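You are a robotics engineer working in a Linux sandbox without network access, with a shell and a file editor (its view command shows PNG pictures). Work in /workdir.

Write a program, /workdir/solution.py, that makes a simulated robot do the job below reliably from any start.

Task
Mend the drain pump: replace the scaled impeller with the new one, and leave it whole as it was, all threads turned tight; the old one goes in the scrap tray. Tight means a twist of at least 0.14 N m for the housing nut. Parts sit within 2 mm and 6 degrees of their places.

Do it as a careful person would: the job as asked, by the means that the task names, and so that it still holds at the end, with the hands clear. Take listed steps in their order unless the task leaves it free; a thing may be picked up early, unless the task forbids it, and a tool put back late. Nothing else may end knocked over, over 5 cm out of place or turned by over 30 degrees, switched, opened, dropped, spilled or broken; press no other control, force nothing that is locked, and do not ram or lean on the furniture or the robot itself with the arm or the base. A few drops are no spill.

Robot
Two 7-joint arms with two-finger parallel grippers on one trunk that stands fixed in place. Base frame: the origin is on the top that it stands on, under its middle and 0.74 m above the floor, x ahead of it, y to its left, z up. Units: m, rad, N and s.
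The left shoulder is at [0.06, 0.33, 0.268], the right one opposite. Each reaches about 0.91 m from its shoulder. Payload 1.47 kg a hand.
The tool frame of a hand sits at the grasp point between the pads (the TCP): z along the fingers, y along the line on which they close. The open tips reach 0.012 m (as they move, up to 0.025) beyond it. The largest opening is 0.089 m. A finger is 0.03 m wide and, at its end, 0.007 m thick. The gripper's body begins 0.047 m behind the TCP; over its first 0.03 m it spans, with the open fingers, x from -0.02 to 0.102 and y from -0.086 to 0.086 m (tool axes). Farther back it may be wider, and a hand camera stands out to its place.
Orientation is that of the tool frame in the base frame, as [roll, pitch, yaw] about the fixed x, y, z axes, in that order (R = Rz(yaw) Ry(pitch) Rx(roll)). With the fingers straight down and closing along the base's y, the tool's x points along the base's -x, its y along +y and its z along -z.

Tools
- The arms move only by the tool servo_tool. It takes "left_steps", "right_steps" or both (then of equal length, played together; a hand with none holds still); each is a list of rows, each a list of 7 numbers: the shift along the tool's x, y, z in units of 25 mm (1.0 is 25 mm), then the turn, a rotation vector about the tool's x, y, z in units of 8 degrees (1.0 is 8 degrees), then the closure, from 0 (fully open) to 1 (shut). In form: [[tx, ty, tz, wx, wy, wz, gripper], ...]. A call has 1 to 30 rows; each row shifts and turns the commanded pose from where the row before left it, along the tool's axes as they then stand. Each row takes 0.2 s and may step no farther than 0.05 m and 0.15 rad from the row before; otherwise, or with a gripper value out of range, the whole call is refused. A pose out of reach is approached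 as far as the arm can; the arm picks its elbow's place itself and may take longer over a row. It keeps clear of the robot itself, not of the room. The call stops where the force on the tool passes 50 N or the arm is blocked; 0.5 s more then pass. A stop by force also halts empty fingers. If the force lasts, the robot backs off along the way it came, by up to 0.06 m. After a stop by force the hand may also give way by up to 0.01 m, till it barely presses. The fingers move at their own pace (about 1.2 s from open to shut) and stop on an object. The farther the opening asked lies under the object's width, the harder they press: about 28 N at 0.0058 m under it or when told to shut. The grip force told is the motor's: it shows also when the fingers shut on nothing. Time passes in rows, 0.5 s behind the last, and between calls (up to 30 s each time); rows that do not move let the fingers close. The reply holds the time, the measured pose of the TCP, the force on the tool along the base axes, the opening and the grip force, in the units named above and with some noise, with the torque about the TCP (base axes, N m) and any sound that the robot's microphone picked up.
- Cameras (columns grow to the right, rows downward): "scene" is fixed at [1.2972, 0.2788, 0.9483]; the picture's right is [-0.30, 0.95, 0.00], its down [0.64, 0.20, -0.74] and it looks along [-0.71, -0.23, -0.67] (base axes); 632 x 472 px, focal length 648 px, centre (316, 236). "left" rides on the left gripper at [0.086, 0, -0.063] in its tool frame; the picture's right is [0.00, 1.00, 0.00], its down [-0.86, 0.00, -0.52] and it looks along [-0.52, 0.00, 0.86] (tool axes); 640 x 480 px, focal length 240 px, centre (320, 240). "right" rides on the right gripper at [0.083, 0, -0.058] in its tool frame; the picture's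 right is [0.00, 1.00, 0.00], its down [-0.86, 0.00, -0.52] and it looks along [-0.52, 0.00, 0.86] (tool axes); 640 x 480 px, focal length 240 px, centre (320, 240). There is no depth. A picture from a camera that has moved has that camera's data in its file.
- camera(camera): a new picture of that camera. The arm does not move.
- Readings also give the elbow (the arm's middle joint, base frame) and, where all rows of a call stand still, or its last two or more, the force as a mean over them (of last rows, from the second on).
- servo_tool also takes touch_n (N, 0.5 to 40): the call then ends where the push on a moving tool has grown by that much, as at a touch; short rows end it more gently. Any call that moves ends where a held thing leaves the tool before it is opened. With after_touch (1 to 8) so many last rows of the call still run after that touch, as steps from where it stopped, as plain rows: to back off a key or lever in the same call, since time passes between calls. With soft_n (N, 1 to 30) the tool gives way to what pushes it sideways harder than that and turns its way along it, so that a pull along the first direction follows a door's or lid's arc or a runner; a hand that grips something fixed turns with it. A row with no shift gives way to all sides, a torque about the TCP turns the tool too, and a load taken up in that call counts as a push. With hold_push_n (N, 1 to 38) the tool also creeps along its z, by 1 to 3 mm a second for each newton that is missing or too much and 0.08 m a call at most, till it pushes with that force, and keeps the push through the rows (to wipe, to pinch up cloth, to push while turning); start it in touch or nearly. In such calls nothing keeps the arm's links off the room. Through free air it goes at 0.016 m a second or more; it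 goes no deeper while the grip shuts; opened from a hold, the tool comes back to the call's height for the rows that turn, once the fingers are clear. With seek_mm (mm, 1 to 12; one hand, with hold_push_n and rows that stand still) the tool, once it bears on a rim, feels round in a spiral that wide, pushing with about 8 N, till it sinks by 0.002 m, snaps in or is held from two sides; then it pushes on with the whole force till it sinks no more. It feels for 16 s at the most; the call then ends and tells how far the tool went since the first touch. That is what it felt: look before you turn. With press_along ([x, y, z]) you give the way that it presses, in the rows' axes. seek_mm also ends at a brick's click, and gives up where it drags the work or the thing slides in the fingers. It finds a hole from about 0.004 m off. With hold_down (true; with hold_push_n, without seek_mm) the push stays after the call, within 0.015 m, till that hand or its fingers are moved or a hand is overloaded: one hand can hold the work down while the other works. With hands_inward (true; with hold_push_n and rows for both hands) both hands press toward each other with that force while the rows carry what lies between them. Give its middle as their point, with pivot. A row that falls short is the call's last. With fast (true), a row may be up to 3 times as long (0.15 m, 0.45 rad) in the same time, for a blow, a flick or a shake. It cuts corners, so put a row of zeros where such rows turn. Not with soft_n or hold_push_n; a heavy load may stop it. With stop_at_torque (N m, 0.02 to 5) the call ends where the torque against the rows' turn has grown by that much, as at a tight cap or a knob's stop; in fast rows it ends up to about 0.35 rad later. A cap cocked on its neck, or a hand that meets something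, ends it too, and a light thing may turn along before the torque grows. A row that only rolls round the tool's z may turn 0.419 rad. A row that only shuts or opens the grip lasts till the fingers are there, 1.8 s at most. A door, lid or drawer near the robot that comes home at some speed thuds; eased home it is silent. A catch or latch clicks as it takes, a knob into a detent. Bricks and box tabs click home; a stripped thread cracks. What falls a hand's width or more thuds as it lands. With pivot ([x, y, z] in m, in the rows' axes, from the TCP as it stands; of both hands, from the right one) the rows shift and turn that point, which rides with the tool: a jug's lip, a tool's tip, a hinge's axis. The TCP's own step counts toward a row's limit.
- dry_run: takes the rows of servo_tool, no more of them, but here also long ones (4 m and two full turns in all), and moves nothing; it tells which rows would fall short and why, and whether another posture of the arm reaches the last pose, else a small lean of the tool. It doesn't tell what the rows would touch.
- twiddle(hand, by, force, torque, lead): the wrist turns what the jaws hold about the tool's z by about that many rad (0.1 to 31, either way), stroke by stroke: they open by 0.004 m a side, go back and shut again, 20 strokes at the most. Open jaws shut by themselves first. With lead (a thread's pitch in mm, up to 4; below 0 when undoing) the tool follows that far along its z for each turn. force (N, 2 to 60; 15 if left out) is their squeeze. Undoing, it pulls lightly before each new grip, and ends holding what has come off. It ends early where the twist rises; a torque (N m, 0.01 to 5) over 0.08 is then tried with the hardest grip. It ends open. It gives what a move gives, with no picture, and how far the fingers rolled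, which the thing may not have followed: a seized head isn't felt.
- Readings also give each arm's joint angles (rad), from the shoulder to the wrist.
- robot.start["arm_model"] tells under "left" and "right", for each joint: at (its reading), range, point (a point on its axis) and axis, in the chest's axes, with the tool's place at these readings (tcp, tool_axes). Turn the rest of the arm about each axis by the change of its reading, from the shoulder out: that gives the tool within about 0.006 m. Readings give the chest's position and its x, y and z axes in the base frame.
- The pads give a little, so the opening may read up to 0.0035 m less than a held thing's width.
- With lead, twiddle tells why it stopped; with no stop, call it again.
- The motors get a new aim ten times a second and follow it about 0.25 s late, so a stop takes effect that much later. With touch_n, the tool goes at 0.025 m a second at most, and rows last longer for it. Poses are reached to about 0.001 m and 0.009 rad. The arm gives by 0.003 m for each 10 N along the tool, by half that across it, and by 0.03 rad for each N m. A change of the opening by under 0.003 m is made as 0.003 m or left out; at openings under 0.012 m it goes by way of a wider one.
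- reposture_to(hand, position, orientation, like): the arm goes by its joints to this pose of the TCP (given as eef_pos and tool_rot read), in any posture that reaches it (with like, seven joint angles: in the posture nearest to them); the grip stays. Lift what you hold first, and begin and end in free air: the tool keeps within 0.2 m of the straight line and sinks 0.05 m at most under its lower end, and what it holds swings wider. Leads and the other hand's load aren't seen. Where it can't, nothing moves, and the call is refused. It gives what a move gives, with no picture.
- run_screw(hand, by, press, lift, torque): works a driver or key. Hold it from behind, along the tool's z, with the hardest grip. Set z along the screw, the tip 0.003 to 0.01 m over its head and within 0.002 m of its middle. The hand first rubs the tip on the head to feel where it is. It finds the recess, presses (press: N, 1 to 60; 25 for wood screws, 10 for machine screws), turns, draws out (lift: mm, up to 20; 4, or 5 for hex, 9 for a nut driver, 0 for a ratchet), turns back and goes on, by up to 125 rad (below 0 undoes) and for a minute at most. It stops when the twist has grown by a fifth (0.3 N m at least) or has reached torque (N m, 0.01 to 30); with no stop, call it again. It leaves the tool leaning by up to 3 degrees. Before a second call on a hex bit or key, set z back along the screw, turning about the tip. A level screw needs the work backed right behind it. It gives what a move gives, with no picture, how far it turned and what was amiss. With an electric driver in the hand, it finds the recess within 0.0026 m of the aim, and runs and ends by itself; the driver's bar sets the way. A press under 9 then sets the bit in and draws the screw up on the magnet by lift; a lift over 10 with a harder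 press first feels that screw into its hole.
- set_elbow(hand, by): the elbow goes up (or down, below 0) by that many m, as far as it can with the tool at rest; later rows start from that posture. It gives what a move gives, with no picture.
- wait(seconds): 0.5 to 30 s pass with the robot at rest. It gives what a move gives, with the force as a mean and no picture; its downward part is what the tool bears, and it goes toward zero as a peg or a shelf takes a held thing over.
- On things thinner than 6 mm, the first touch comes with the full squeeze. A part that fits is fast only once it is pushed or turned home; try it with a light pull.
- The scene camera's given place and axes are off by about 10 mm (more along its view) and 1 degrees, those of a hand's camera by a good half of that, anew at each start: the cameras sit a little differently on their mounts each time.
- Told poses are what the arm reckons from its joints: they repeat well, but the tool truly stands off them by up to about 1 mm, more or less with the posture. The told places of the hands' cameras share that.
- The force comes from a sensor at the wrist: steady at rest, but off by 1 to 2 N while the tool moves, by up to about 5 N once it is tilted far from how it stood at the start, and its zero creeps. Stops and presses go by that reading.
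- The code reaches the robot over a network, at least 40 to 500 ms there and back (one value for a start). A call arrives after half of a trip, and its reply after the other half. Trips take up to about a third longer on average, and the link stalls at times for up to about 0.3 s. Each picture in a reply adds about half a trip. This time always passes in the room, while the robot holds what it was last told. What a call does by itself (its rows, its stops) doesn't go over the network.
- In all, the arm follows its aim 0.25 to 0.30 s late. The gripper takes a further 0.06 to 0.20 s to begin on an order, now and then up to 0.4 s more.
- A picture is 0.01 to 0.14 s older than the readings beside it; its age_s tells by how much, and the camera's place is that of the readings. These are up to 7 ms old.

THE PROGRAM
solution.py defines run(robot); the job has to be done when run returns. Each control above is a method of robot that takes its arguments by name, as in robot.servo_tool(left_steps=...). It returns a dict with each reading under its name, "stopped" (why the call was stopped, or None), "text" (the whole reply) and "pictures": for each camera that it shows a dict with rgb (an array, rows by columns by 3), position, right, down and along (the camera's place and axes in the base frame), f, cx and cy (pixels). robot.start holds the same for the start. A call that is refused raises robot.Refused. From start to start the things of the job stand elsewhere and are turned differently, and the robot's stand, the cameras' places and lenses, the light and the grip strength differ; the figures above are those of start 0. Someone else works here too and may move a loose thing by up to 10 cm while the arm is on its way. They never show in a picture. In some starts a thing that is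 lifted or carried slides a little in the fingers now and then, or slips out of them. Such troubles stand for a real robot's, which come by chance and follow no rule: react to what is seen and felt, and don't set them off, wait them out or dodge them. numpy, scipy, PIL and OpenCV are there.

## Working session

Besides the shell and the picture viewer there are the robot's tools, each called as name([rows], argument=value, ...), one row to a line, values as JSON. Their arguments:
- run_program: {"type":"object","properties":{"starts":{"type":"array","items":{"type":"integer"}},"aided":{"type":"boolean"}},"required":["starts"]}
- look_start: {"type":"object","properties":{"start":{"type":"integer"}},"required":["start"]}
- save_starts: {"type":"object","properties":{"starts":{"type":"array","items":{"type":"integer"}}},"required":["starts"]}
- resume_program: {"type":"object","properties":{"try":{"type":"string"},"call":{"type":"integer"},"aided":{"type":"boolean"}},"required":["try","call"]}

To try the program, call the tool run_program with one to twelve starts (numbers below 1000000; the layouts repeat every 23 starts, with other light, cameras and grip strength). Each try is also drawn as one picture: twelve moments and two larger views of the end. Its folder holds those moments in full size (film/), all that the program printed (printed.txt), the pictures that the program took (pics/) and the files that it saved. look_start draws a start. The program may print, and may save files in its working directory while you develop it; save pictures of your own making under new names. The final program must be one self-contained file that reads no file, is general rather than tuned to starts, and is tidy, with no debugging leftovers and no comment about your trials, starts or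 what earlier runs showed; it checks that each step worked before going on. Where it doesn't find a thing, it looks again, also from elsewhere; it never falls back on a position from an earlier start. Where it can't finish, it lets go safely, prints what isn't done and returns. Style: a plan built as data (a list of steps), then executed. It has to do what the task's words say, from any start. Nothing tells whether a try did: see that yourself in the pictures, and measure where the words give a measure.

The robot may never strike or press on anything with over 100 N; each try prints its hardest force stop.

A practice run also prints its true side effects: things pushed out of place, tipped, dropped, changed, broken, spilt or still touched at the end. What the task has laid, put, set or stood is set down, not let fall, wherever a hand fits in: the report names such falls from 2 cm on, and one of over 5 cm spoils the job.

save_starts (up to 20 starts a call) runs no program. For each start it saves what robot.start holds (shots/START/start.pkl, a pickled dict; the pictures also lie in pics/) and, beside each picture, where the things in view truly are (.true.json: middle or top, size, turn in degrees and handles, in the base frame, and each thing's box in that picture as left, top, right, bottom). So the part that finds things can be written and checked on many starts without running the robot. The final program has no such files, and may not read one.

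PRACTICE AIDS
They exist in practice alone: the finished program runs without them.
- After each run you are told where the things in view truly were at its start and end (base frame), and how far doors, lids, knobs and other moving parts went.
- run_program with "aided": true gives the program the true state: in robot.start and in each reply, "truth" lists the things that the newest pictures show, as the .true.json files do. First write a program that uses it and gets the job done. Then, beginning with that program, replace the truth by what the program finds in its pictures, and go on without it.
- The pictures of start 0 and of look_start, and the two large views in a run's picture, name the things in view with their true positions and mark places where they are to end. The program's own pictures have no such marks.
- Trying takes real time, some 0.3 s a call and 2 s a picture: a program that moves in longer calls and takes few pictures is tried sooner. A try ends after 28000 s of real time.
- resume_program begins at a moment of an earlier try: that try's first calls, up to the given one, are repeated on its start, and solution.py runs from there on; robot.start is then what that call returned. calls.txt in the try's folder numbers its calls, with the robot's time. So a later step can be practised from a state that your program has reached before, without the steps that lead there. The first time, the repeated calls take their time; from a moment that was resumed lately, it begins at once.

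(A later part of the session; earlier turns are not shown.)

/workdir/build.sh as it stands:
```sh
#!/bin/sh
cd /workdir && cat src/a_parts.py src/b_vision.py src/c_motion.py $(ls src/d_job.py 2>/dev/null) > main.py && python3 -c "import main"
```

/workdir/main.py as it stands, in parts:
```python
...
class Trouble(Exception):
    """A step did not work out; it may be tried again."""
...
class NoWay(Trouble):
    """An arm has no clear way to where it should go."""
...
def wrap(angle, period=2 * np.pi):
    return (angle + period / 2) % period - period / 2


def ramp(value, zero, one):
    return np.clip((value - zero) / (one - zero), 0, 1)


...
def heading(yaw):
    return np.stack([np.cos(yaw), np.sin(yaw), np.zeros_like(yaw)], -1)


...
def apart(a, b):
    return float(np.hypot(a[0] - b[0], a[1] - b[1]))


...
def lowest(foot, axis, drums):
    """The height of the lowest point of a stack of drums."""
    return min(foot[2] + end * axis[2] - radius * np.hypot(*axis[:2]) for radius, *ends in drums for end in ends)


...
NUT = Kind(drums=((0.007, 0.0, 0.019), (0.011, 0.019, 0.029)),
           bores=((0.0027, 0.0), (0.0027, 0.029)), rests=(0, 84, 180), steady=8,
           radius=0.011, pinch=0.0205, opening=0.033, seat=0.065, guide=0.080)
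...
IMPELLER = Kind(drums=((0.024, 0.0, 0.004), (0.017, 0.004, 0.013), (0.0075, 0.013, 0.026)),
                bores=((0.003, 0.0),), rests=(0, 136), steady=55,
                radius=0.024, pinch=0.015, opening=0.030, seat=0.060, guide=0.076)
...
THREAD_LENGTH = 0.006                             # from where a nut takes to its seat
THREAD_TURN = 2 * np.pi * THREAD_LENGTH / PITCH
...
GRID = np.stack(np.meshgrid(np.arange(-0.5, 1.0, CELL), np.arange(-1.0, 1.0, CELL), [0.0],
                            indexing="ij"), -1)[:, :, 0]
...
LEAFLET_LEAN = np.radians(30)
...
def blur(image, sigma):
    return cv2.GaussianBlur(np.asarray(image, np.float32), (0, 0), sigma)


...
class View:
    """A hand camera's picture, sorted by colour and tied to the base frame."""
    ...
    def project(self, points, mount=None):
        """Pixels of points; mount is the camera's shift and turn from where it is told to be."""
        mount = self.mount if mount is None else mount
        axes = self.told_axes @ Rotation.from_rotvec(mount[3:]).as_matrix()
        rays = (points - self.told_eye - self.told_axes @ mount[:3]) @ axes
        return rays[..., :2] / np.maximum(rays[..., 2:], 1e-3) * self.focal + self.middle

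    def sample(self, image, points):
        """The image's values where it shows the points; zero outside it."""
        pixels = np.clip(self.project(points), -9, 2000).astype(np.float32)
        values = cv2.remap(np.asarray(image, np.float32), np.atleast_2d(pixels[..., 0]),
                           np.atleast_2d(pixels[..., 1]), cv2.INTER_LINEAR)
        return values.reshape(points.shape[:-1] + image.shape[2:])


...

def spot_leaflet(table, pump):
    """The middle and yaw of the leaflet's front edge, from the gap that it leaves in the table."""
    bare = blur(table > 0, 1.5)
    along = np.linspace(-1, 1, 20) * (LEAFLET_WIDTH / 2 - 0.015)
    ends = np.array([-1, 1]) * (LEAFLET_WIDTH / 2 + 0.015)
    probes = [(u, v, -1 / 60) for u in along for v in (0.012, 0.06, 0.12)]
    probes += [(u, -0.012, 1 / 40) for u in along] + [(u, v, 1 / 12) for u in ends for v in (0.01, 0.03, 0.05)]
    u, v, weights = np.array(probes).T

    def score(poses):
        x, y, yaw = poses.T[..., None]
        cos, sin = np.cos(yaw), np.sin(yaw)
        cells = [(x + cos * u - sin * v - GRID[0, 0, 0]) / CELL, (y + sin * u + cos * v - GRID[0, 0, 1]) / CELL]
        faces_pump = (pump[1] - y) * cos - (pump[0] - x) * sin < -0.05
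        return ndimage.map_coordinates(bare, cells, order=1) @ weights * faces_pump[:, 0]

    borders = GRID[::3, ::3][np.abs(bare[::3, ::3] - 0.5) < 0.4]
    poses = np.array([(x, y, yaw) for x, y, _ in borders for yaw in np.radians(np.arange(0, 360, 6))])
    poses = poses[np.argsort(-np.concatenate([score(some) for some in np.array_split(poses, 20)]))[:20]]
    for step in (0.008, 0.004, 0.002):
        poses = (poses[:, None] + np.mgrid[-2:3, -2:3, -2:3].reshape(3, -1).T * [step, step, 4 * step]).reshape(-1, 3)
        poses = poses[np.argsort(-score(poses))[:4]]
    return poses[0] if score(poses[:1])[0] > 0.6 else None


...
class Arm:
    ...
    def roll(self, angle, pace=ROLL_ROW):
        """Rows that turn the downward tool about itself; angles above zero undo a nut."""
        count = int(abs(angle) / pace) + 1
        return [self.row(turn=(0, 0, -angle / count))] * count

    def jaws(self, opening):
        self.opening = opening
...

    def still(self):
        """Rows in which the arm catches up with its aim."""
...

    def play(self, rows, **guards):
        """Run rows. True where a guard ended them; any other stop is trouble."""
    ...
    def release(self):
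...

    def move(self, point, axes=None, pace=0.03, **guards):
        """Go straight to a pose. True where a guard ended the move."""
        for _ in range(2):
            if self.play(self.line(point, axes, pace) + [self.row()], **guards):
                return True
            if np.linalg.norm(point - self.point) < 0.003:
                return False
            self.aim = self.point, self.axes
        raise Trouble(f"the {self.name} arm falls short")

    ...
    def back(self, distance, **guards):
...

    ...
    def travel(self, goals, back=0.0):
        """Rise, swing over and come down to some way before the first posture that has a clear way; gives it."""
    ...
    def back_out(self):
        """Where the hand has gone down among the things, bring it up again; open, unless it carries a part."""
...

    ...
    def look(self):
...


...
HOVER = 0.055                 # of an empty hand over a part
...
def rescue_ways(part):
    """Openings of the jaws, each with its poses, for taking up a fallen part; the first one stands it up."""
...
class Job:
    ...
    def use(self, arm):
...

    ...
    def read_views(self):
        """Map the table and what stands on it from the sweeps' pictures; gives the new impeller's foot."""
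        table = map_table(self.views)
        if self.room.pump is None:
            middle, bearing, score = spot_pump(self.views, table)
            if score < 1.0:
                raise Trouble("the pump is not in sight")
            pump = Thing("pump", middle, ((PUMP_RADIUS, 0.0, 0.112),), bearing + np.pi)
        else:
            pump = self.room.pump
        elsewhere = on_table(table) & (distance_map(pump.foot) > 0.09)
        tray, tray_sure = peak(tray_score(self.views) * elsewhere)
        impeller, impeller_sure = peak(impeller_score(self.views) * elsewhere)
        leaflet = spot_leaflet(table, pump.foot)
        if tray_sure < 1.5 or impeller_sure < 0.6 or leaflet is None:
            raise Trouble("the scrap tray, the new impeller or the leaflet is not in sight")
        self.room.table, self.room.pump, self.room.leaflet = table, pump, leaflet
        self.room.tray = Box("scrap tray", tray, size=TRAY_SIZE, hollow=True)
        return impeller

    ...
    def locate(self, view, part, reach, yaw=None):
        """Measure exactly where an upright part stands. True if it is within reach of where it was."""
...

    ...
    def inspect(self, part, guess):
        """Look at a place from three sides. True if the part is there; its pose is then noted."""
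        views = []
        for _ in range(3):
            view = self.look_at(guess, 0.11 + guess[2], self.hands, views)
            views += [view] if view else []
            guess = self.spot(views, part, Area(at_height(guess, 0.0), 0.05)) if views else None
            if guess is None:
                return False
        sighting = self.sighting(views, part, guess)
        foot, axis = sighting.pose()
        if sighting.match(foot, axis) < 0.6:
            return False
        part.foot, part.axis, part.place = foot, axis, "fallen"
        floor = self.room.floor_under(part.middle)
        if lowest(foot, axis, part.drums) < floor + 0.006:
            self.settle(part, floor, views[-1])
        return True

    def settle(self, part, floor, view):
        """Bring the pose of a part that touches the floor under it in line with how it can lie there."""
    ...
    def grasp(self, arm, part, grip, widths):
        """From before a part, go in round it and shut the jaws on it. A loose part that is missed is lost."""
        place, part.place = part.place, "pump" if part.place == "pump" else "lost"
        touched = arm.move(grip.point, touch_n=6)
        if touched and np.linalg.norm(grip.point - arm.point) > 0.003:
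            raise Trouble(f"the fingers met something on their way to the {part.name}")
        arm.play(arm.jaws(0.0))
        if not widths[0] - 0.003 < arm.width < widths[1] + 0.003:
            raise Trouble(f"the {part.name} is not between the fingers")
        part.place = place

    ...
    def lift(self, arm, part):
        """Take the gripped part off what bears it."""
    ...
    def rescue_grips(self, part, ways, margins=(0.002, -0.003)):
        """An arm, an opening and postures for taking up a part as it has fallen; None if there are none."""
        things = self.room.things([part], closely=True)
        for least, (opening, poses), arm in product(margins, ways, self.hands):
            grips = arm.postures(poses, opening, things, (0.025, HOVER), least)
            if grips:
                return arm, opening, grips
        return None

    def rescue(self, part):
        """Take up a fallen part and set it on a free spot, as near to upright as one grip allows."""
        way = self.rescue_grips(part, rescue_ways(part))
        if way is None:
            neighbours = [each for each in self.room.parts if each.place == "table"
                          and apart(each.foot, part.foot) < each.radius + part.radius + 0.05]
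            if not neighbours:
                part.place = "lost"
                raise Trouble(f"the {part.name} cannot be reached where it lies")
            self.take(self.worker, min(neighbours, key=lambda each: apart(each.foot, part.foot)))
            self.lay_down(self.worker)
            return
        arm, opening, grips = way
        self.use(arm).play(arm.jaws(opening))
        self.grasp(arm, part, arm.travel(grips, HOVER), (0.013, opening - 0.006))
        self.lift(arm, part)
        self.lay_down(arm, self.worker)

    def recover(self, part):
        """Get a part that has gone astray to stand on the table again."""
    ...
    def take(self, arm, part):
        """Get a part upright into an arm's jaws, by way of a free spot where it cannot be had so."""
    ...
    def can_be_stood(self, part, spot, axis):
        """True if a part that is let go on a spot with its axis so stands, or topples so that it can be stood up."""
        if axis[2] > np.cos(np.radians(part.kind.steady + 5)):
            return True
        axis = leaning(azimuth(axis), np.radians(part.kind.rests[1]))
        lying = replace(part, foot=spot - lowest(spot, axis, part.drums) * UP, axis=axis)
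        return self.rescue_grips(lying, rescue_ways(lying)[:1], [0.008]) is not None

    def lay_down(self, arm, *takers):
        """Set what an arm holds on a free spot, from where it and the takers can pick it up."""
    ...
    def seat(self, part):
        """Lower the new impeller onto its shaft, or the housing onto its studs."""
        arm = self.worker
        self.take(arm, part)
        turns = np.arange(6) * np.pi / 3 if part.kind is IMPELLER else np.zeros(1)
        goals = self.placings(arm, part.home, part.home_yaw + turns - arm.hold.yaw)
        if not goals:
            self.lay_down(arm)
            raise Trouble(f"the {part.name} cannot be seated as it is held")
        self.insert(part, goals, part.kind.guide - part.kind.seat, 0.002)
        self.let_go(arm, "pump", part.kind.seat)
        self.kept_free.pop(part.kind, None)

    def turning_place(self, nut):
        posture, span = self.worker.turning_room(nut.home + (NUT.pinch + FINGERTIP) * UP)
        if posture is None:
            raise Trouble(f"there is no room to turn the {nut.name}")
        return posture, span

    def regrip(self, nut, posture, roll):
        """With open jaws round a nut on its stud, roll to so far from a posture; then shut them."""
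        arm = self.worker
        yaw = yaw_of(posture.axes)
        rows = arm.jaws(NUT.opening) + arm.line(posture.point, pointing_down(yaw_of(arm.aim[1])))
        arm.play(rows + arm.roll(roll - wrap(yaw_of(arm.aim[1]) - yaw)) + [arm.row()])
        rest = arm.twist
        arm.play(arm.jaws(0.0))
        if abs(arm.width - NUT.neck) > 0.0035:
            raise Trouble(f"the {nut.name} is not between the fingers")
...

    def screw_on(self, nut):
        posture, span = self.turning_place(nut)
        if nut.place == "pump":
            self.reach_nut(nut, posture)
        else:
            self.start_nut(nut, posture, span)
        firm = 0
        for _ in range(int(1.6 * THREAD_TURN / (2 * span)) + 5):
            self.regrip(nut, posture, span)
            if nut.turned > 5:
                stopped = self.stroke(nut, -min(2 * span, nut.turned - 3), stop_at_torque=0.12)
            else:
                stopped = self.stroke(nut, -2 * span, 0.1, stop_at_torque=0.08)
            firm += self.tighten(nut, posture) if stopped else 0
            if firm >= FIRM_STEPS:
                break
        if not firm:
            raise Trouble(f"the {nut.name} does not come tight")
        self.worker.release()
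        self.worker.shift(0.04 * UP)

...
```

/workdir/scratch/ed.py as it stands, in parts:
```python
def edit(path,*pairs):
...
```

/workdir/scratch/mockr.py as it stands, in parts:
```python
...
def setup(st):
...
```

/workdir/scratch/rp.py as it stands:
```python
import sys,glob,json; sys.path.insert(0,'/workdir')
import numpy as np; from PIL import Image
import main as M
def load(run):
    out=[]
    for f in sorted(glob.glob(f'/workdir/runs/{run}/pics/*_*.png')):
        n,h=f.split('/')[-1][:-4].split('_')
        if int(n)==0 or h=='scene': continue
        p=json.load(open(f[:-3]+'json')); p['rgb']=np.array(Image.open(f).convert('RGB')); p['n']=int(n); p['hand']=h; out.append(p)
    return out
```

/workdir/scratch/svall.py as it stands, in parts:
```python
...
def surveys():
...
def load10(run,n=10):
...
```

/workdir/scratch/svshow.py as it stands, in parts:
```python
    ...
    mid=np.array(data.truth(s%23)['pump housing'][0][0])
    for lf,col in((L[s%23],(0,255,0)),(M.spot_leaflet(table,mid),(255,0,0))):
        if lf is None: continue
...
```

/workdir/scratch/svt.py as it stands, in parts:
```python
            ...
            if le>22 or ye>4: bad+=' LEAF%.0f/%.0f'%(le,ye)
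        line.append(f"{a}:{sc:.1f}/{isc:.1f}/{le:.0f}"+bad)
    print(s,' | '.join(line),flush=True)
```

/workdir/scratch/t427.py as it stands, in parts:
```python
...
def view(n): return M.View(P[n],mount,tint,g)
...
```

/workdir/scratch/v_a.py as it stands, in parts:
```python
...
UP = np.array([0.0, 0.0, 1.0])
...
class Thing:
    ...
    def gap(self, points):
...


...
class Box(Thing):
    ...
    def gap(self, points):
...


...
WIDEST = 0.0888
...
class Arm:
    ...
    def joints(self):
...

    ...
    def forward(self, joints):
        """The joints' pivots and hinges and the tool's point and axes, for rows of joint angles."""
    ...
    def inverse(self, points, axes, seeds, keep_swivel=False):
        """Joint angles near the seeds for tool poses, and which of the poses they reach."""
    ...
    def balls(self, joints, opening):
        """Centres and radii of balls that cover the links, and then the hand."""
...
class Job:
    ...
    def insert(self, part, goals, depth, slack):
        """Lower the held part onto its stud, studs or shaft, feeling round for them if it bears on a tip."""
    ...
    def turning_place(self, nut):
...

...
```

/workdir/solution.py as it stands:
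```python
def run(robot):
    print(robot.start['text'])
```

resume_program(try="035_start427", call=522, aided=true)

```text
start 427: the program ran to its end; ended at 1082 s after 0 calls; force stops 0; side effects: none; picture: runs/038_start427/film.png
truly, at the start (base frame, m): new impeller middle [0.191, -0.014, 0.013], turned -115.0 degrees; pump housing middle [0.124, -0.155, 0.085], turned -90.0 degrees; housing nut middle [0.181, -0.155, 0.08], turned -90.0 degrees; housing nut middle [0.106, -0.11, 0.08], turned -90.0 degrees; housing nut middle [0.106, -0.2, 0.08], turned -90.0 degrees; scaled impeller middle [0.13, -0.155, 0.073], turned -90.0 degrees; scrap tray top [0.2, -0.428, 0.004], turned -85.0 degrees; leaflet middle [0.445, -0.285, 0.133], turned -110.0 degrees; scrap tray middle [0.2, -0.428, 0.013], turned -85.0 degrees
truly, at the end (base frame, m): new impeller middle [0.13, -0.155, 0.073], turned -156.0 degrees; pump housing middle [0.124, -0.156, 0.085], turned -90.0 degrees; housing nut middle [0.181, -0.155, 0.08], turned 98.0 degrees; housing nut middle [0.106, -0.2, 0.086], turned -76.0 degrees; scaled impeller middle [0.202, -0.42, 0.017], turned 61.0 degrees; scrap tray top [0.2, -0.428, 0.004], turned -85.0 degrees; scrap tray middle [0.2, -0.428, 0.013], turned -85.0 degrees; leaflet middle [0.445, -0.285, 0.133], turned -110.0 degrees
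time_s: 1081.5
left_eef_pos: [0.1032, -0.2028, 0.1806]
left_tool_rot: [-3.128, -0.01, 1.292]
left_contact_force: [0.1, -0.1, 0.3]
left_torque: [0.01, 0.01, 0.0]
left_gripper_width: 0.034
left_finger_force: 0.1
left_joint angles: [1.461, 0.269, 0.028, 1.838, 0.002, 1.051, 2.779]
left_elbow: [0.0731, 0.2019, 0.5371]
right_eef_pos: [0.354, -0.7835, 0.3698]
right_tool_rot: [-3.14, -0.002, -0.957]
right_contact_force: [0.1, 0.1, 0.1]
right_torque: [0.0, 0.01, 0.02]
right_gripper_width: 0.0888
right_finger_force: 0.1
right_joint angles: [1.813, -0.258, -2.731, 1.332, -0.101, 1.569, 0.026]
right_elbow: [0.1099, -0.4431, 0.5388]
left joints allow a turn about the tool's z of: [0.0, 0.0]
chest position: [0.0001, 0.0, 0.2679]
chest axes: [[1.0, 0.0, 0.0], [0.0, 1.0, 0.0], [0.0, 0.0, 1.0]]
```

resume_program(try="035_start427", call=523, aided=true)

```text
start 427: the program ran to its end; ended at 1082 s after 0 calls; force stops 0; side effects: none; picture: runs/039_start427/film.png
truly, at the start (base frame, m): new impeller middle [0.191, -0.014, 0.013], turned -115.0 degrees; pump housing middle [0.124, -0.155, 0.085], turned -90.0 degrees; housing nut middle [0.181, -0.155, 0.08], turned -90.0 degrees; housing nut middle [0.106, -0.11, 0.08], turned -90.0 degrees; housing nut middle [0.106, -0.2, 0.08], turned -90.0 degrees; scaled impeller middle [0.13, -0.155, 0.073], turned -90.0 degrees; scrap tray top [0.2, -0.428, 0.004], turned -85.0 degrees; leaflet middle [0.445, -0.285, 0.133], turned -110.0 degrees; scrap tray middle [0.2, -0.428, 0.013], turned -85.0 degrees
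truly, at the end (base frame, m): new impeller middle [0.13, -0.155, 0.073], turned -156.0 degrees; pump housing middle [0.124, -0.156, 0.085], turned -90.0 degrees; housing nut middle [0.181, -0.155, 0.08], turned 98.0 degrees; housing nut middle [0.106, -0.2, 0.086], turned -76.0 degrees; scaled impeller middle [0.202, -0.42, 0.017], turned 61.0 degrees; scrap tray top [0.2, -0.428, 0.004], turned -85.0 degrees; scrap tray middle [0.2, -0.428, 0.013], turned -85.0 degrees; leaflet middle [0.445, -0.285, 0.133], turned -110.0 degrees
time_s: 1082.4
left_eef_pos: [0.1032, -0.2028, 0.1806]
left_tool_rot: [-3.128, -0.01, 1.292]
left_contact_force: [0.1, 0.0, 0.3]
left_torque: [-0.01, 0.02, 0.0]
left_gripper_width: 0.034
left_finger_force: 0.1
left_joint angles: [1.461, 0.269, 0.028, 1.838, 0.002, 1.051, 2.779]
left_elbow: [0.0731, 0.2019, 0.5371]
left hand out of reach, approached as far as the arm can: row 1 (row 1: the arm would meet the other arm; short by 0.022 m and 0.035 rad)
right_eef_pos: [0.354, -0.7835, 0.3698]
right_tool_rot: [-3.14, -0.002, -0.957]
right_contact_force: [0.0, 0.1, 0.1]
right_torque: [0.0, 0.0, 0.02]
right_gripper_width: 0.0888
right_finger_force: 0.1
right_joint angles: [1.813, -0.258, -2.731, 1.332, -0.101, 1.569, 0.026]
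right_elbow: [0.1099, -0.4431, 0.5388]
left joints allow a turn about the tool's z of: [0.0, 0.0]
chest position: [0.0001, 0.0, 0.2679]
chest axes: [[1.0, 0.0, 0.0], [0.0, 1.0, 0.0], [0.0, 0.0, 1.0]]
```

```bash
cd /workdir; cp scratch/v_a.py solution.py; cat > scratch/m427b.py <<'E'
import sys; sys.path.insert(0,'/workdir/scratch')
from mockr import *
f,job=setup(13); L,R=job.arms
qr=np.array([1.813, -0.258, -2.731, 1.332, -0.101, 1.569, 0.026]); R.parking=qr
def show(q,o=0.034):
    c,r=L.balls(q[None],o); oc,orr=R.balls(qr[None],WIDEST)
    gb=R.base.gap(c[0])-r; i=np.argmin(gb); gl=np.linalg.norm(c[0][:,None]-oc[0],axis=-1)-r[:,None]-orr; j=np.unravel_index(np.argmin(gl),gl.shape)
    print('base %.4f ball %d'%(gb[i],i),c[0][i],'links %.4f'%gl.min(),j)
show(np.array([1.461, 0.269, 0.028, 1.838, 0.002, 1.051, 2.779]))
show(np.array([1.464, 0.227, 0.021, 1.836, -0.007, 1.08, 2.796]))
p,s=job.turning_place(job.parts['second nut']); print(p.joints,s)
for d in np.linspace(-s,s,5):
    q=p.joints.copy(); q[6]+=d; show(q,0.033)
    for up in (0.035,0.07):
        _,_,pt,ax=L.forward(q[None]); show(L.inverse(pt+up*UP,ax,q[None])[0][0],0.033)
print(R.pivots[:2],R.base.foot)
E
python scratch/m427b.py; grep -h "falls short" runs/0[23]*/log.txt | sort | uniq -c; grep -l "falls short" runs/0[23]*/log.txt
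```

```text
base 0.0154 ball 13 [ 0.104 -0.204  0.28 ] links 0.0612 (np.int64(11), np.int64(2))
base 0.0209 ball 13 [ 0.107 -0.199  0.301] links 0.0686 (np.int64(12), np.int64(2))
[1.485 0.344 0.    1.951 0.    0.846 2.2  ] 0.5000000000000001
base 0.0038 ball 20 [ 0.114 -0.237  0.195] links 0.0700 (np.int64(11), np.int64(2))
base 0.0038 ball 20 [ 0.114 -0.237  0.23 ] links 0.0650 (np.int64(11), np.int64(2))
base 0.0038 ball 20 [ 0.114 -0.237  0.265] links 0.0671 (np.int64(11), np.int64(2))
base 0.0111 ball 20 [ 0.123 -0.234  0.195] links 0.0700 (np.int64(11), np.int64(2))
base 0.0111 ball 20 [ 0.123 -0.234  0.23 ] links 0.0650 (np.int64(11), np.int64(2))
base 0.0111 ball 20 [ 0.123 -0.234  0.265] links 0.0671 (np.int64(11), np.int64(2))
base 0.0178 ball 11 [ 0.106 -0.2    0.32 ] links 0.0700 (np.int64(11), np.int64(2))
base 0.0181 ball 12 [ 0.106 -0.2    0.305] links 0.0650 (np.int64(11), np.int64(2))
base 0.0198 ball 20 [ 0.131 -0.228  0.265] links 0.0671 (np.int64(11), np.int64(2))
base 0.0178 ball 11 [ 0.106 -0.2    0.32 ] links 0.0700 (np.int64(11), np.int64(2))
base 0.0181 ball 12 [ 0.106 -0.2    0.305] links 0.0650 (np.int64(11), np.int64(2))
base 0.0199 ball 13 [ 0.106 -0.2    0.28 ] links 0.0671 (np.int64(11), np.int64(2))
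base 0.0178 ball 11 [ 0.106 -0.2    0.32 ] links 0.0700 (np.int64(11), np.int64(2))
base 0.0181 ball 12 [ 0.106 -0.2    0.305] links 0.0650 (np.int64(11), np.int64(2))
base 0.0199 ball 13 [ 0.106 -0.2    0.28 ] links 0.0671 (np.int64(11), np.int64(2))
[[ 0.06  -0.33   0.268]
 [ 0.06  -0.33   0.268]] [ 0.06 -0.33  0.  ]
     18 ##   the right arm falls short
      3 the left arm falls short
runs/022_start1/log.txt
runs/023_start17/log.txt
runs/034_start302/log.txt
```

```bash
cd /workdir; cat scratch/ed.py; cp -r src scratch/src_b; cat > /tmp/e.py <<'E'
import sys; sys.path.insert(0,'/workdir/scratch')
from ed import edit
edit('src/c_motion.py',
 ('raise Trouble(f"the {self.name} arm falls short")','raise NoWay(f"the {self.name} arm falls short")'))
edit('src/d_job.py',
 ('''        if lowest(foot, axis, part.drums) < floor + 0.006:
            self.settle(part, floor, views[-1])
''','''        on_stud = part.home + THREAD_LENGTH * UP
        if lowest(foot, axis, part.drums) < floor + 0.006:
            self.settle(part, floor, views[-1])
        elif part.kind is NUT and np.linalg.norm(part.middle - on_stud - NUT.height / 2 * UP) < 0.003:
            part.foot, part.axis, part.place, part.turned = on_stud, UP, "pump", THREAD_TURN
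'''),
 ('''        place, part.place = part.place, "pump" if part.place == "pump" else "lost"
        touched = arm.move(grip.point, touch_n=6)
''','''        touched = arm.move(grip.point, touch_n=6)
        place, part.place = part.place, "pump" if part.place == "pump" else "lost"
'''),
 ('''        """An arm, an opening and postures for taking up a part as it has fallen; None if there are none."""
''','''        """Arms, each with an opening and postures, that can take up a part as it has fallen; the best first."""
'''),
 ('''            if grips:
                return arm, opening, grips
        return None
''','''            if grips:
                yield arm, opening, grips
'''),
 ('''        way = self.rescue_grips(part, rescue_ways(part))
        if way is None:
            neighbours = [each for each in self.room.parts if each.place == "table"
                          and apart(each.foot, part.foot) < each.radius + part.radius + 0.05]
            if not neighbours:
                part.place = "lost"
                raise Trouble(f"the {part.name} cannot be reached where it lies")
            self.take(self.worker, min(neighbours, key=lambda each: apart(each.foot, part.foot)))
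            self.lay_down(self.worker)
            return
        arm, opening, grips = way
        self.use(arm).play(arm.jaws(opening))
        self.grasp(arm, part, arm.travel(grips, HOVER), (0.013, opening - 0.006))
        self.lift(arm, part)
        self.lay_down(arm, self.worker)
''','''        for arm, opening, grips in self.rescue_grips(part, rescue_ways(part)):
            try:
                self.use(arm).play(arm.jaws(opening))
                self.grasp(arm, part, arm.travel(grips, HOVER), (0.013, opening - 0.006))
            except NoWay:
                arm.back_out()
                continue
            self.lift(arm, part)
            self.lay_down(arm, self.worker)
            return
        neighbours = [each for each in self.room.parts if each.place == "table"
                      and apart(each.foot, part.foot) < each.radius + part.radius + 0.05]
        if not neighbours:
            part.place = "lost"
            raise Trouble(f"the {part.name} cannot be reached where it lies")
        self.take(self.worker, min(neighbours, key=lambda each: apart(each.foot, part.foot)))
        self.lay_down(self.worker)
'''),
 ('return self.rescue_grips(lying, rescue_ways(lying)[:1], [0.008]) is not None','return any(self.rescue_grips(lying, rescue_ways(lying)[:1], [0.008]))'),
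 ('''        self.kept_free.pop(part.kind, None)
''','''        self.kept_free.pop(part.kind, None)
        if part.kind is IMPELLER:
            self.true_up(arm, part)

    def true_up(self, arm, impeller):
        """From over the seated impeller, turn it on its shaft until its vanes stand as the old one's did."""
        for _ in range(3):
            seen = self.locate(arm.look(), impeller, 0.003)
            turn = wrap(impeller.home_yaw - impeller.yaw, np.pi / 3)
            if not seen or abs(turn) < 0.04:
                return
            if not arm.back(-HOVER, touch_n=6):
                arm.play(arm.jaws(0.0))
                arm.play(arm.roll(turn) + arm.still())
                arm.release()
            arm.back(HOVER)
'''),
 ('''    def screw_on(self, nut):
''','''    def screw_on(self, nut):
        self.recover(nut)
'''))
edit('src/b_vision.py',
 ('''def spot_leaflet(table, pump):
    """The middle and yaw of the leaflet's front edge, from the gap that it leaves in the table."""
''','''def spot_leaflet(views, table, pump):
    """The middle and yaw of the leaflet's front edge: it leaves a gap in the table, and no view sees through it."""
'''),
 ('''    borders = GRID[::3, ::3]''','''    return poses[0] if score(poses[:1])[0] > 0.6 else None
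''','''    def solidity(poses):
        beside, height = np.mgrid[-0.18:0.19:0.06, 0.03:0.24:0.05].reshape(2, -1, 1)
        yaws = poses[:, None, 2]
        face = (poses * (1, 1, 0))[:, None] + beside * heading(yaws) + height * UP
        face += height * np.tan(LEAFLET_LEAN) * heading(yaws + np.pi / 2)
        return 1 - ramp(sum(view.sample(view.table, face) for view in views), 0, 2).mean(1)

    borders = GRID[::3, ::3][np.abs(bare[::3, ::3] - 0.5) < 0.45]
    poses = np.array([(x, y, yaw) for x, y, _ in borders for yaw in np.radians(np.arange(0, 360, 6))])
    poses = poses[np.argsort(-np.concatenate([score(some) for some in np.array_split(poses, 20)]))[:3000]]
    for step, count in ((0.008, 30), (0.004, 4), (0.002, 4), (0.0, 1)):
        poses = poses[np.argsort(-score(poses) * solidity(poses) ** 2)[:count]]
        poses = (poses[:, None] + np.mgrid[-2:3, -2:3, -2:3].reshape(3, -1).T * [step, step, 4 * step]).reshape(-1, 3)
    global DBG; DBG = score(poses[:1])[0], solidity(poses[:1])[0]
    return poses[0] if score(poses[:1])[0] > 0.6 else None
'''))
edit('src/d_job.py',('spot_leaflet(table, pump.foot)','spot_leaflet(self.views, table, pump.foot)'))
E
python /tmp/e.py; ./build.sh; sed -n '/^def spot_leaflet/,/^# ---/p' main.py
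```

```text
def edit(path,*pairs):
    path='/workdir/'+path; s=open(path).read()
    for p in pairs:
        if len(p)==2:
            assert p[0] in s,p[0]; s=s.replace(*p)
        else:
            i=s.index(p[0]); j=s.index(p[1],i); s=s[:i]+p[2]+s[j:]
    open(path,'w').write(s)
def spot_leaflet(views, table, pump):
    """The middle and yaw of the leaflet's front edge: it leaves a gap in the table, and no view sees through it."""
    bare = blur(table > 0, 1.5)
    along = np.linspace(-1, 1, 20) * (LEAFLET_WIDTH / 2 - 0.015)
    ends = np.array([-1, 1]) * (LEAFLET_WIDTH / 2 + 0.015)
    probes = [(u, v, -1 / 60) for u in along for v in (0.012, 0.06, 0.12)]
    probes += [(u, -0.012, 1 / 40) for u in along] + [(u, v, 1 / 12) for u in ends for v in (0.01, 0.03, 0.05)]
    u, v, weights = np.array(probes).T

    def score(poses):
        x, y, yaw = poses.T[..., None]
        cos, sin = np.cos(yaw), np.sin(yaw)
        cells = [(x + cos * u - sin * v - GRID[0, 0, 0]) / CELL, (y + sin * u + cos * v - GRID[0, 0, 1]) / CELL]
        faces_pump = (pump[1] - y) * cos - (pump[0] - x) * sin < -0.05
        return ndimage.map_coordinates(bare, cells, order=1) @ weights * faces_pump[:, 0]

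    def solidity(poses):
        beside, height = np.mgrid[-0.18:0.19:0.06, 0.03:0.24:0.05].reshape(2, -1, 1)
        yaws = poses[:, None, 2]
        face = (poses * (1, 1, 0))[:, None] + beside * heading(yaws) + height * UP
        face += height * np.tan(LEAFLET_LEAN) * heading(yaws + np.pi / 2)
        return 1 - ramp(sum(view.sample(view.table, face) for view in views), 0, 2).mean(1)

    borders = GRID[::3, ::3][np.abs(bare[::3, ::3] - 0.5) < 0.45]
    poses = np.array([(x, y, yaw) for x, y, _ in borders for yaw in np.radians(np.arange(0, 360, 6))])
    poses = poses[np.argsort(-np.concatenate([score(some) for some in np.array_split(poses, 20)]))[:3000]]
    for step, count in ((0.008, 30), (0.004, 4), (0.002, 4), (0.0, 1)):
        poses = poses[np.argsort(-score(poses) * solidity(poses) ** 2)[:count]]
        poses = (poses[:, None] + np.mgrid[-2:3, -2:3, -2:3].reshape(3, -1).T * [step, step, 4 * step]).reshape(-1, 3)
    global DBG; DBG = score(poses[:1])[0], solidity(poses[:1])[0]
    return poses[0] if score(poses[:1])[0] > 0.6 else None
    return poses[0] if score(poses[:1])[0] > 0.6 else None


# ---------------------------------------------------------------------------- measuring from close by
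```

```bash
cd /workdir; cat > /tmp/e.py <<'E'
import sys; sys.path.insert(0,'/workdir/scratch')
from ed import edit
edit('src/b_vision.py',
 ('''    def solidity(poses):''','''

# ---------------------------------------------------------------------------- measuring from close by''',
'''    def best(poses, count):
        beside, height = np.mgrid[-0.18:0.19:0.06, 0.03:0.24:0.05].reshape(2, -1, 1)
        yaws = poses[:, None, 2]
        face = (poses * (1, 1, 0))[:, None] + beside * heading(yaws) + height * UP
        face += height * np.tan(LEAFLET_LEAN) * heading(yaws + np.pi / 2)
        seen_through = ramp(sum(view.sample(view.table, face) for view in views), 0, 2).mean(1)
        global DBG; i = np.argmax(score(poses) - 2 * seen_through); DBG = score(poses)[i], seen_through[i]
        return poses[np.argsort(2 * seen_through - score(poses))[:count]]

    borders = GRID[::3, ::3][np.abs(bare[::3, ::3] - 0.5) < 0.45]
    poses = np.array([(x, y, yaw) for x, y, _ in borders for yaw in np.radians(np.arange(0, 360, 6))])
    scores = np.concatenate([score(some) for some in np.array_split(poses, 20)])
    poses, nudges = best(poses[np.argsort(-scores)[:3000]], 30), np.mgrid[-2:3, -2:3, -2:3].reshape(3, -1).T
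    for step in (0.008, 0.004, 0.002):
        poses = best((poses[:, None] + nudges * [step, step, 4 * step]).reshape(-1, 3), 4)
    return poses[0] if score(poses[:1])[0] > 0.6 else None
'''))
E
python /tmp/e.py; ./build.sh; sed -i 's/M.spot_leaflet(table,mid)/M.spot_leaflet(V,table,mid)/; s|line.append(f"{a}:{sc:.1f}/{isc:.1f}/{le:.0f}"+bad)|line.append(f"{a}:{sc:.1f}/{isc:.1f}/{le:.0f}"+("(%.2f %.2f)"%M.DBG if hasattr(M,"DBG") else "")+bad)|' scratch/svt.py; sed -i 's/M.spot_leaflet(table,mid)/M.spot_leaflet(V,table,mid)/' scratch/svshow.py
export OMP_NUM_THREADS=1; (timeout 560 python scratch/svt.py main.py 0 n,w,c,wd > /tmp/a.txt 2>&1 & timeout 560 python scratch/svt.py main.py 1 n,w,c,wd > /tmp/b.txt 2>&1; wait); cat /tmp/a.txt /tmp/b.txt
```

```text
207 n:3.8/5.5/10(0.97 0.00) | w:3.9/4.5/11(0.97 0.00) | c:3.9/5.5/7(0.97 0.00) | wd:3.7/4.2/11(0.97 0.00)
210 n:3.9/2.3/0(0.60 0.00) NOLEAF | w:3.8/2.4/0(0.59 0.00) NOLEAF | c:3.9/2.3/12(0.83 0.00) | wd:3.7/2.3/120(0.62 0.02) LEAF120/46
215 n:2.8/0.9/4(0.95 0.00) IMP0.9 | w:2.8/1.8/4(0.89 0.00) | c:2.9/0.6/4(0.94 0.00) IMP0.6 | wd:2.7/1.7/4(0.92 0.00)
219 n:4.8/3.0/6(0.96 0.00) | w:4.8/3.0/7(0.96 0.00) | c:4.8/2.8/2(0.95 0.00) | wd:4.7/3.0/7(0.96 0.00)
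300 n:3.8/4.0/7(0.95 0.00) | w:3.8/4.2/4(0.96 0.00) | c:3.8/3.8/7(0.90 0.00) | wd:3.7/4.1/2(0.94 0.00)
303 n:2.6/3.5/9(0.94 0.00) | w:2.6/2.8/8(0.97 0.00) | c:2.7/3.6/14(0.91 0.00) | wd:2.5/2.7/8(0.97 0.00)
307 n:1.6/0.7/15(0.92 0.00) | w:1.7/1.4/11(0.91 0.00) | c:1.7/0.4/13(0.94 0.00) IMP0.4 | wd:1.6/1.3/11(0.91 0.00)
315 n:2.3/2.0/16(0.93 0.00) IMP2.0 | w:2.4/2.0/21(0.93 0.00) | c:2.4/2.0/14(0.93 0.00) IMP2.0 | wd:2.3/2.0/21(0.93 0.00)
414 n:4.5/5.8/8(0.97 0.00) | w:4.6/5.8/11(0.97 0.00) | c:4.5/5.8/6(0.96 0.00) | wd:4.4/5.7/11(0.97 0.00)
419 n:3.8/4.0/11(0.85 0.00) | w:3.8/4.0/10(0.87 0.00) | c:3.8/3.8/13(0.76 0.00) | wd:3.7/4.0/10(0.88 0.00)
424 n:4.0/4.7/4(0.96 0.00) IMP4.7 | w:3.9/4.7/4(0.97 0.00) IMP4.7 | c:4.0/4.5/6(0.95 0.00) IMP4.5 | wd:3.9/4.7/4(0.97 0.00) IMP4.7
427 n:2.0/3.8/9(0.93 0.00) | w:2.1/4.0/8(0.91 0.00) | c:2.1/3.3/11(0.95 0.00) | wd:1.9/3.8/8(0.91 0.00)
429 n:2.2/4.3/11(0.94 0.00) | w:2.2/4.1/11(0.94 0.00) | c:2.2/4.2/13(0.94 0.00) | wd:2.1/4.1/11(0.94 0.00)
208 n:4.2/4.0/4(0.90 0.00) LEAF4/5 | w:4.2/4.0/2(0.91 0.00) LEAF2/5 | c:4.2/4.0/7(0.90 0.00) LEAF7/5 | wd:4.1/4.0/3(0.91 0.00) LEAF3/5
211 n:2.7/2.5/0(0.93 0.00) | w:2.8/3.1/2(0.92 0.00) | c:2.7/1.6/3(0.90 0.00) | wd:2.7/3.0/2(0.92 0.00)
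216 n:3.1/4.8/3(0.93 0.00) | w:3.1/4.7/8(0.92 0.00) | c:3.1/4.7/0(0.95 0.00) | wd:3.0/4.7/6(0.92 0.00)
220 n:2.8/4.7/13(0.94 0.00) | w:2.8/4.8/10(0.94 0.00) | c:2.8/4.1/13(0.92 0.00) | wd:2.8/4.6/10(0.94 0.00)
302 n:2.4/3.6/4(0.90 0.00) | w:2.5/3.3/2(0.90 0.00) | c:2.5/3.6/3(0.89 0.00) | wd:2.4/3.2/4(0.89 0.00)
305 n:4.2/5.1/17(0.67 0.00) | w:4.3/5.3/14(0.73 0.00) | c:4.2/4.0/52(0.64 0.01) LEAF52/14 | wd:4.2/5.3/48(0.65 0.01) LEAF48/15
308 n:3.4/3.9/9(0.96 0.00) | w:3.4/4.4/8(0.97 0.00) | c:3.3/3.4/8(0.94 0.00) | wd:3.3/4.3/8(0.97 0.00)
319 n:3.8/4.7/13(0.83 0.00) | w:3.8/4.8/8(0.85 0.00) | c:3.8/4.4/13(0.82 0.00) | wd:3.7/4.8/8(0.85 0.00)
416 n:3.8/5.1/7(0.96 0.00) | w:3.7/5.2/7(0.96 0.00) | c:3.8/4.7/8(0.94 0.00) | wd:3.7/5.1/8(0.86 0.00)
421 n:3.0/3.7/14(0.97 0.00) | w:3.1/3.7/11(0.97 0.00) | c:3.0/3.6/16(0.97 0.00) | wd:2.9/3.6/11(0.97 0.00)
425 n:3.9/5.0/6(0.95 0.00) | w:3.9/4.3/4(0.94 0.00) | c:3.9/5.0/8(0.94 0.00) | wd:3.8/4.3/4(0.93 0.00)
428 n:2.9/4.5/16(0.92 0.00) | w:2.9/4.8/18(0.96 0.00) | c:2.9/4.2/14(0.89 0.00) | wd:2.9/4.7/20(0.95 0.00)
431 n:4.3/4.3/4(0.84 0.00) | w:4.2/3.5/6(0.87 0.00) | c:4.3/4.4/3(0.83 0.00) | wd:4.2/3.6/7(0.85 0.00)
```

```bash
cd /workdir; cat > scratch/svp.py <<'E'
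import sys; sys.path.insert(0,'/workdir/scratch')
from svall import *
S=surveys(); s=int(sys.argv[1]); T=[]
for p in load10(S[s]):
    v=M.View(p,np.zeros(6)); im=p['rgb'].copy(); im=np.clip((im/255.)**0.7*255,0,255).astype(np.uint8)
    c,_=cv2.findContours(v.table.astype(np.uint8),cv2.RETR_LIST,cv2.CHAIN_APPROX_NONE); cv2.drawContours(im,c,-1,(0,255,0),1)
    T.append(cv2.resize(im,(480,360),interpolation=cv2.INTER_AREA))
T+=[T[0]*0]*2
cv2.imwrite('/tmp/p.png',np.vstack([np.hstack(T[i:i+4]) for i in range(0,12,4)])[:,:,::-1])
E
python scratch/svshow.py 210:n 210:c 210:wd 305:n 305:c 215:n; python scratch/svp.py 210
```

```text
(no output)
```

View /tmp/s.png

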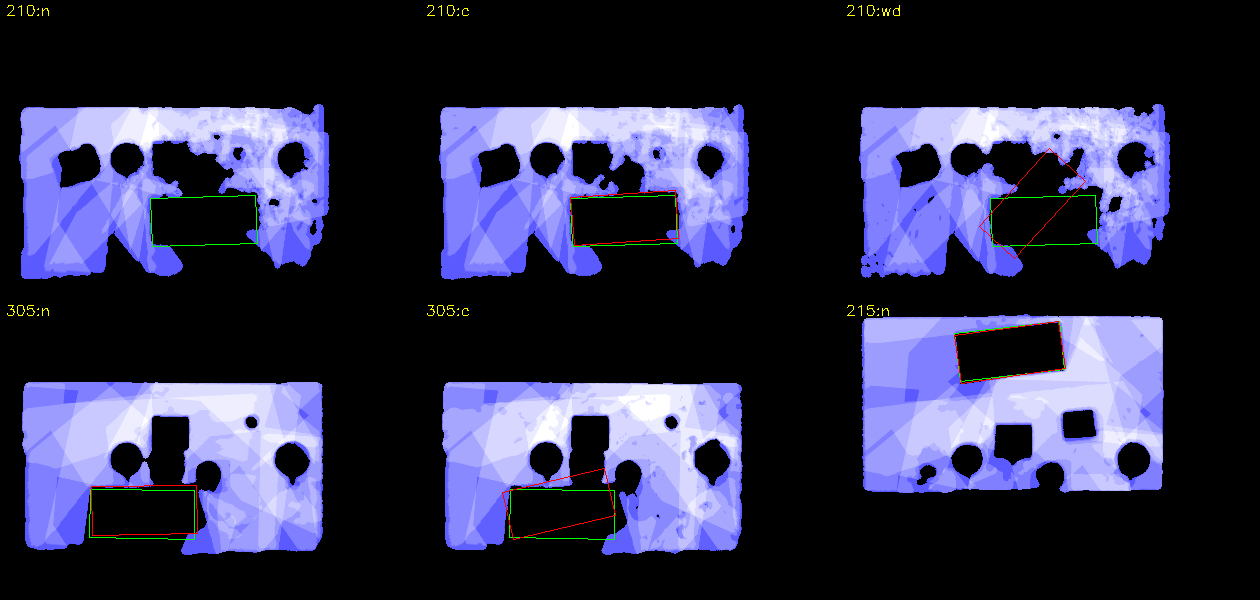

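View /tmp/p.png

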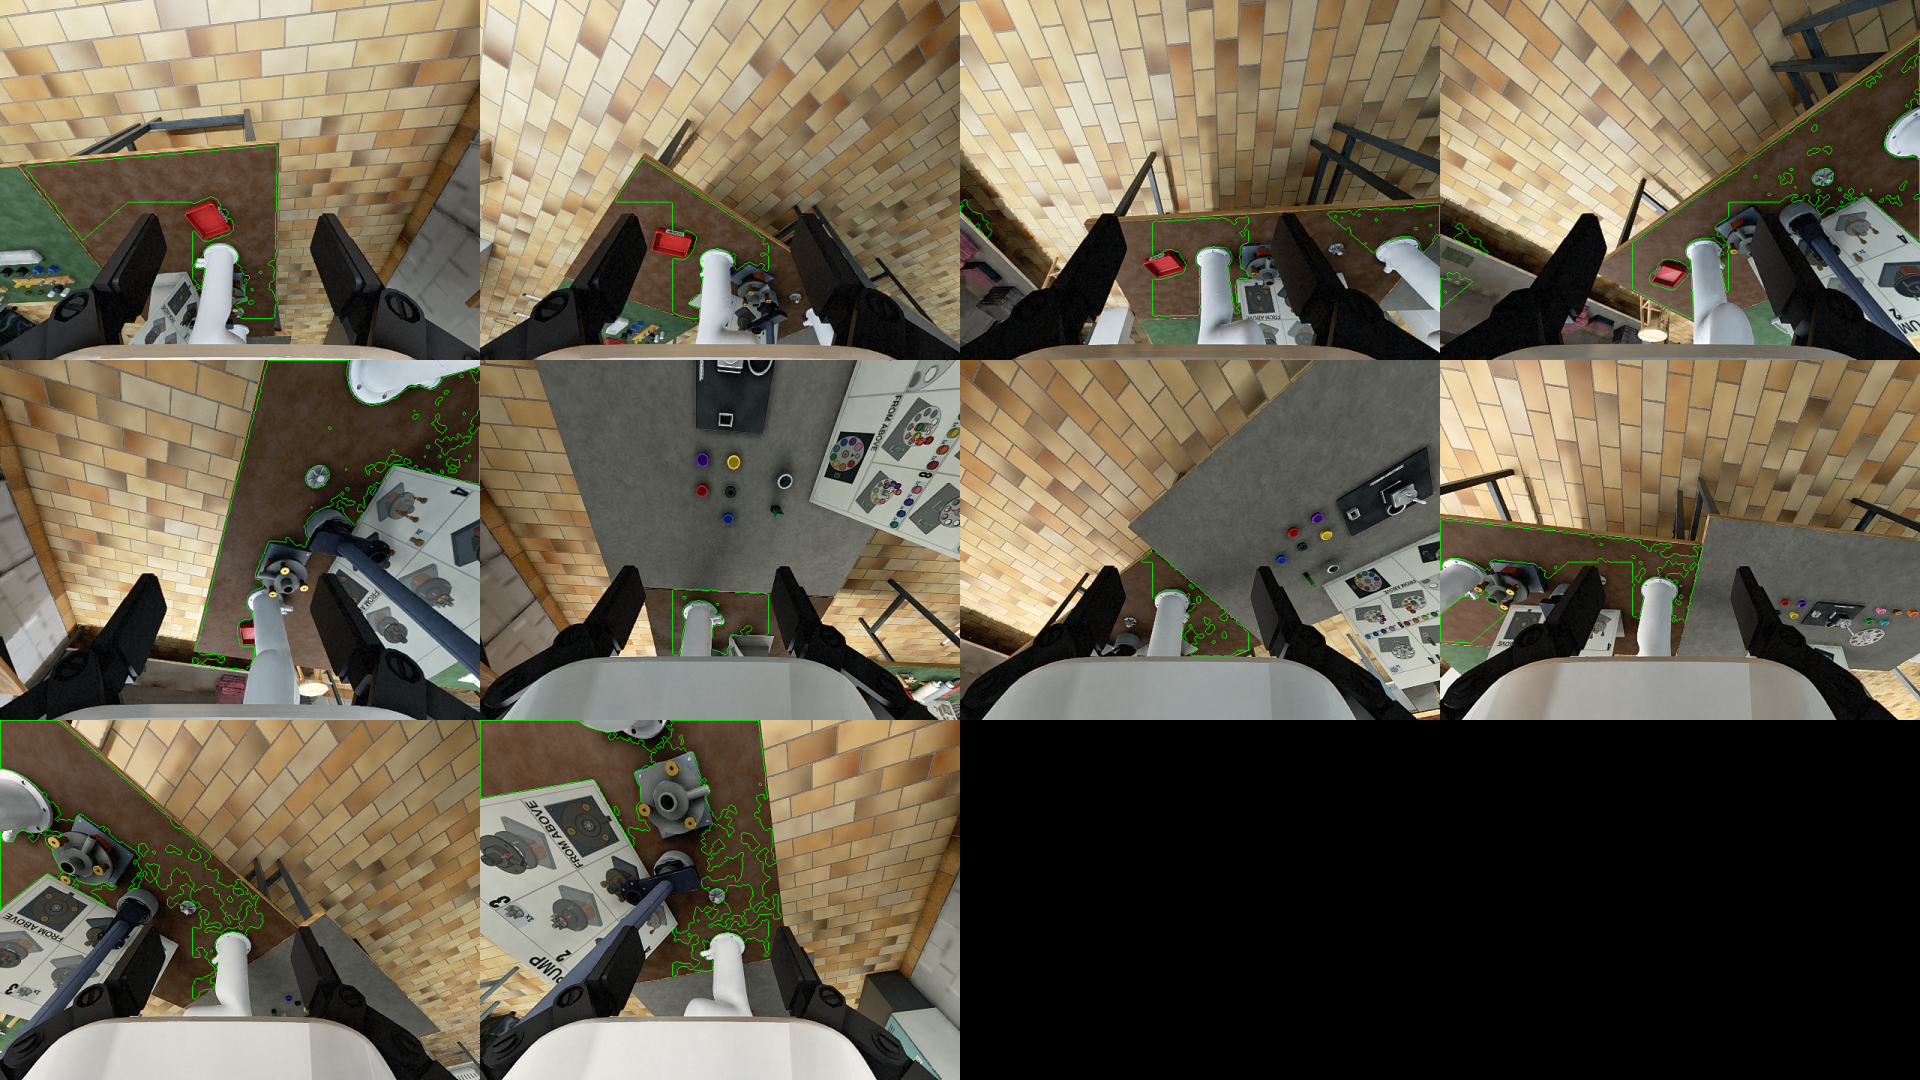

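```bash
cd /workdir; cat > scratch/svq.py <<'E'
import sys; sys.path.insert(0,'/workdir/scratch')
from svall import *
S=surveys(); P=load10(S[210])
for i in (3,4,8,9):
    p=P[i]; v=M.View(p,np.zeros(6)); log=np.log(M.blur(v.rgb,0.8)+3)
    red,yel,lig=(M.blur(c,1.5) for c in (log[...,0]-log[...,1],log[...,1]-log[...,2],log[...,1]))
    u=(lig-v.light)[200,300]
    print(i,'usual light',round(float(np.median(M.blur(log[...,1],1.5)-M.blur(v.light,1.5))),2),'table y-r',np.median((yel-red)[v.table]).round(2))
    for pt in ([0.09,-0.05,0],[0.1,0.0,0],[0.12,-0.1,0],[0.05,-0.09,0],[0.15,-0.2,0],[0.02,-0.15,0],[0.15,0.3,0],[0.0,0.26,0]):
        pt=np.array([pt]); print('  ',pt[0,:2],v.project(pt)[0].round(),'rgb',v.sample(M.blur(v.rgb,2),pt)[0].round(),*[f"{n} {v.sample(c,pt)[0]:.2f}" for n,c in (('red',red),('yel',yel),('light',M.blur(v.light,1.5)),('brown',v.brown))])
E
python scratch/svq.py
```

```text
3 usual light 3.22 table y-r 0.09
   [ 0.09 -0.05] [477. 253.] rgb [30. 18.  8.] red 0.44 yel 0.63 light -0.16 brown 1.00
   [0.1 0. ] [454. 262.] rgb [32. 20. 11.] red 0.43 yel 0.53 light -0.08 brown 1.00
   [ 0.12 -0.1 ] [494. 230.] rgb [28. 19. 11.] red 0.37 yel 0.48 light -0.15 brown 1.00
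   [ 0.05 -0.09] [502. 253.] rgb [18.  9.  6.] red 0.50 yel 0.38 light -0.70 brown 0.58
   [ 0.15 -0.2 ] [540. 189.] rgb [33. 21. 11.] red 0.41 yel 0.57 light -0.05 brown 1.00
   [ 0.02 -0.15] [535. 246.] rgb [23. 14.  7.] red 0.48 yel 0.51 light -0.43 brown 1.00
   [0.15 0.3 ] [338. 313.] rgb [51. 35. 25.] red 0.34 yel 0.33 light 0.42 brown 1.00
   [0.   0.26] [384. 334.] rgb [47. 34. 19.] red 0.32 yel 0.51 light 0.29 brown 0.16
4 usual light 3.35 table y-r 0.06
   [ 0.09 -0.05] [403. 191.] rgb [35. 24. 14.] red 0.36 yel 0.47 light -0.08 brown 1.00
   [0.1 0. ] [388. 212.] rgb [36. 25. 16.] red 0.35 yel 0.38 light -0.04 brown 1.00
   [ 0.12 -0.1 ] [400. 161.] rgb [31. 21. 12.] red 0.37 yel 0.49 light -0.19 brown 1.00
   [ 0.05 -0.09] [432. 176.] rgb [17.  9.  6.] red 0.47 yel 0.36 light -0.86 brown 1.00
   [ 0.15 -0.2 ] [409.  94.] rgb [39. 27. 16.] red 0.34 yel 0.47 light 0.05 brown 1.00
   [ 0.02 -0.15] [464. 148.] rgb [24. 14.  7.] red 0.50 yel 0.49 light -0.54 brown 1.00
   [0.15 0.3 ] [325. 309.] rgb [59. 45. 36.] red 0.25 yel 0.21 light 0.53 brown 1.00
   [0.   0.26] [384. 309.] rgb [22. 23. 24.] red -0.09 yel -0.04 light -0.58 brown 0.00
8 usual light 3.28 table y-r 0.01
   [ 0.09 -0.05] [232. 237.] rgb [31. 19.  9.] red 0.43 yel 0.61 light -0.17 brown 1.00
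   [0.1 0. ] [214. 220.] rgb [31. 19.  9.] red 0.46 yel 0.61 light -0.20 brown 1.00
   [ 0.12 -0.1 ] [259. 242.] rgb [27. 17. 11.] red 0.50 yel 0.52 light -0.45 brown 1.00
   [ 0.05 -0.09] [237. 258.] rgb [18.  9.  5.] red 0.55 yel 0.48 light -0.78 brown 0.94
   [ 0.15 -0.2 ] [301. 259.] rgb [34. 21.  9.] red 0.46 yel 0.64 light -0.12 brown 1.00
   [ 0.02 -0.15] [251. 279.] rgb [29. 17.  8.] red 0.48 yel 0.62 light -0.30 brown 0.00
   [0.15 0.3 ] [65. 85.] rgb [54. 36. 24.] red 0.39 yel 0.36 light 0.38 brown 1.00
   [0.   0.26] [ 66. 171.] rgb [53. 36. 23.] red 0.37 yel 0.43 light 0.33 brown 1.00
9 usual light 3.3 table y-r 0.03
   [ 0.09 -0.05] [316. 213.] rgb [35. 20.  9.] red 0.47 yel 0.67 light -0.15 brown 0.00
   [0.1 0. ] [313. 189.] rgb [36. 22. 11.] red 0.45 yel 0.56 light -0.09 brown 1.00
   [ 0.12 -0.1 ] [336. 229.] rgb [34. 20.  9.] red 0.49 yel 0.67 light -0.18 brown 0.00
   [ 0.05 -0.09] [303. 233.] rgb [31. 25. 22.] red 0.34 yel 0.30 light -0.33 brown 1.00
   [ 0.15 -0.2 ] [358. 262.] rgb [40. 26. 15.] red 0.38 yel 0.45 light 0.08 brown 1.00
   [ 0.02 -0.15] [299. 258.] rgb [31. 18.  8.] red 0.50 yel 0.62 light -0.29 brown 1.00
   [0.15 0.3 ] [284. -31.] rgb [0. 0. 0.] red 0.00 yel 0.00 light 0.00 brown 0.00
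   [0.   0.26] [199.  46.] rgb [48. 31. 20.] red 0.41 yel 0.40 light 0.23 brown 1.00
```

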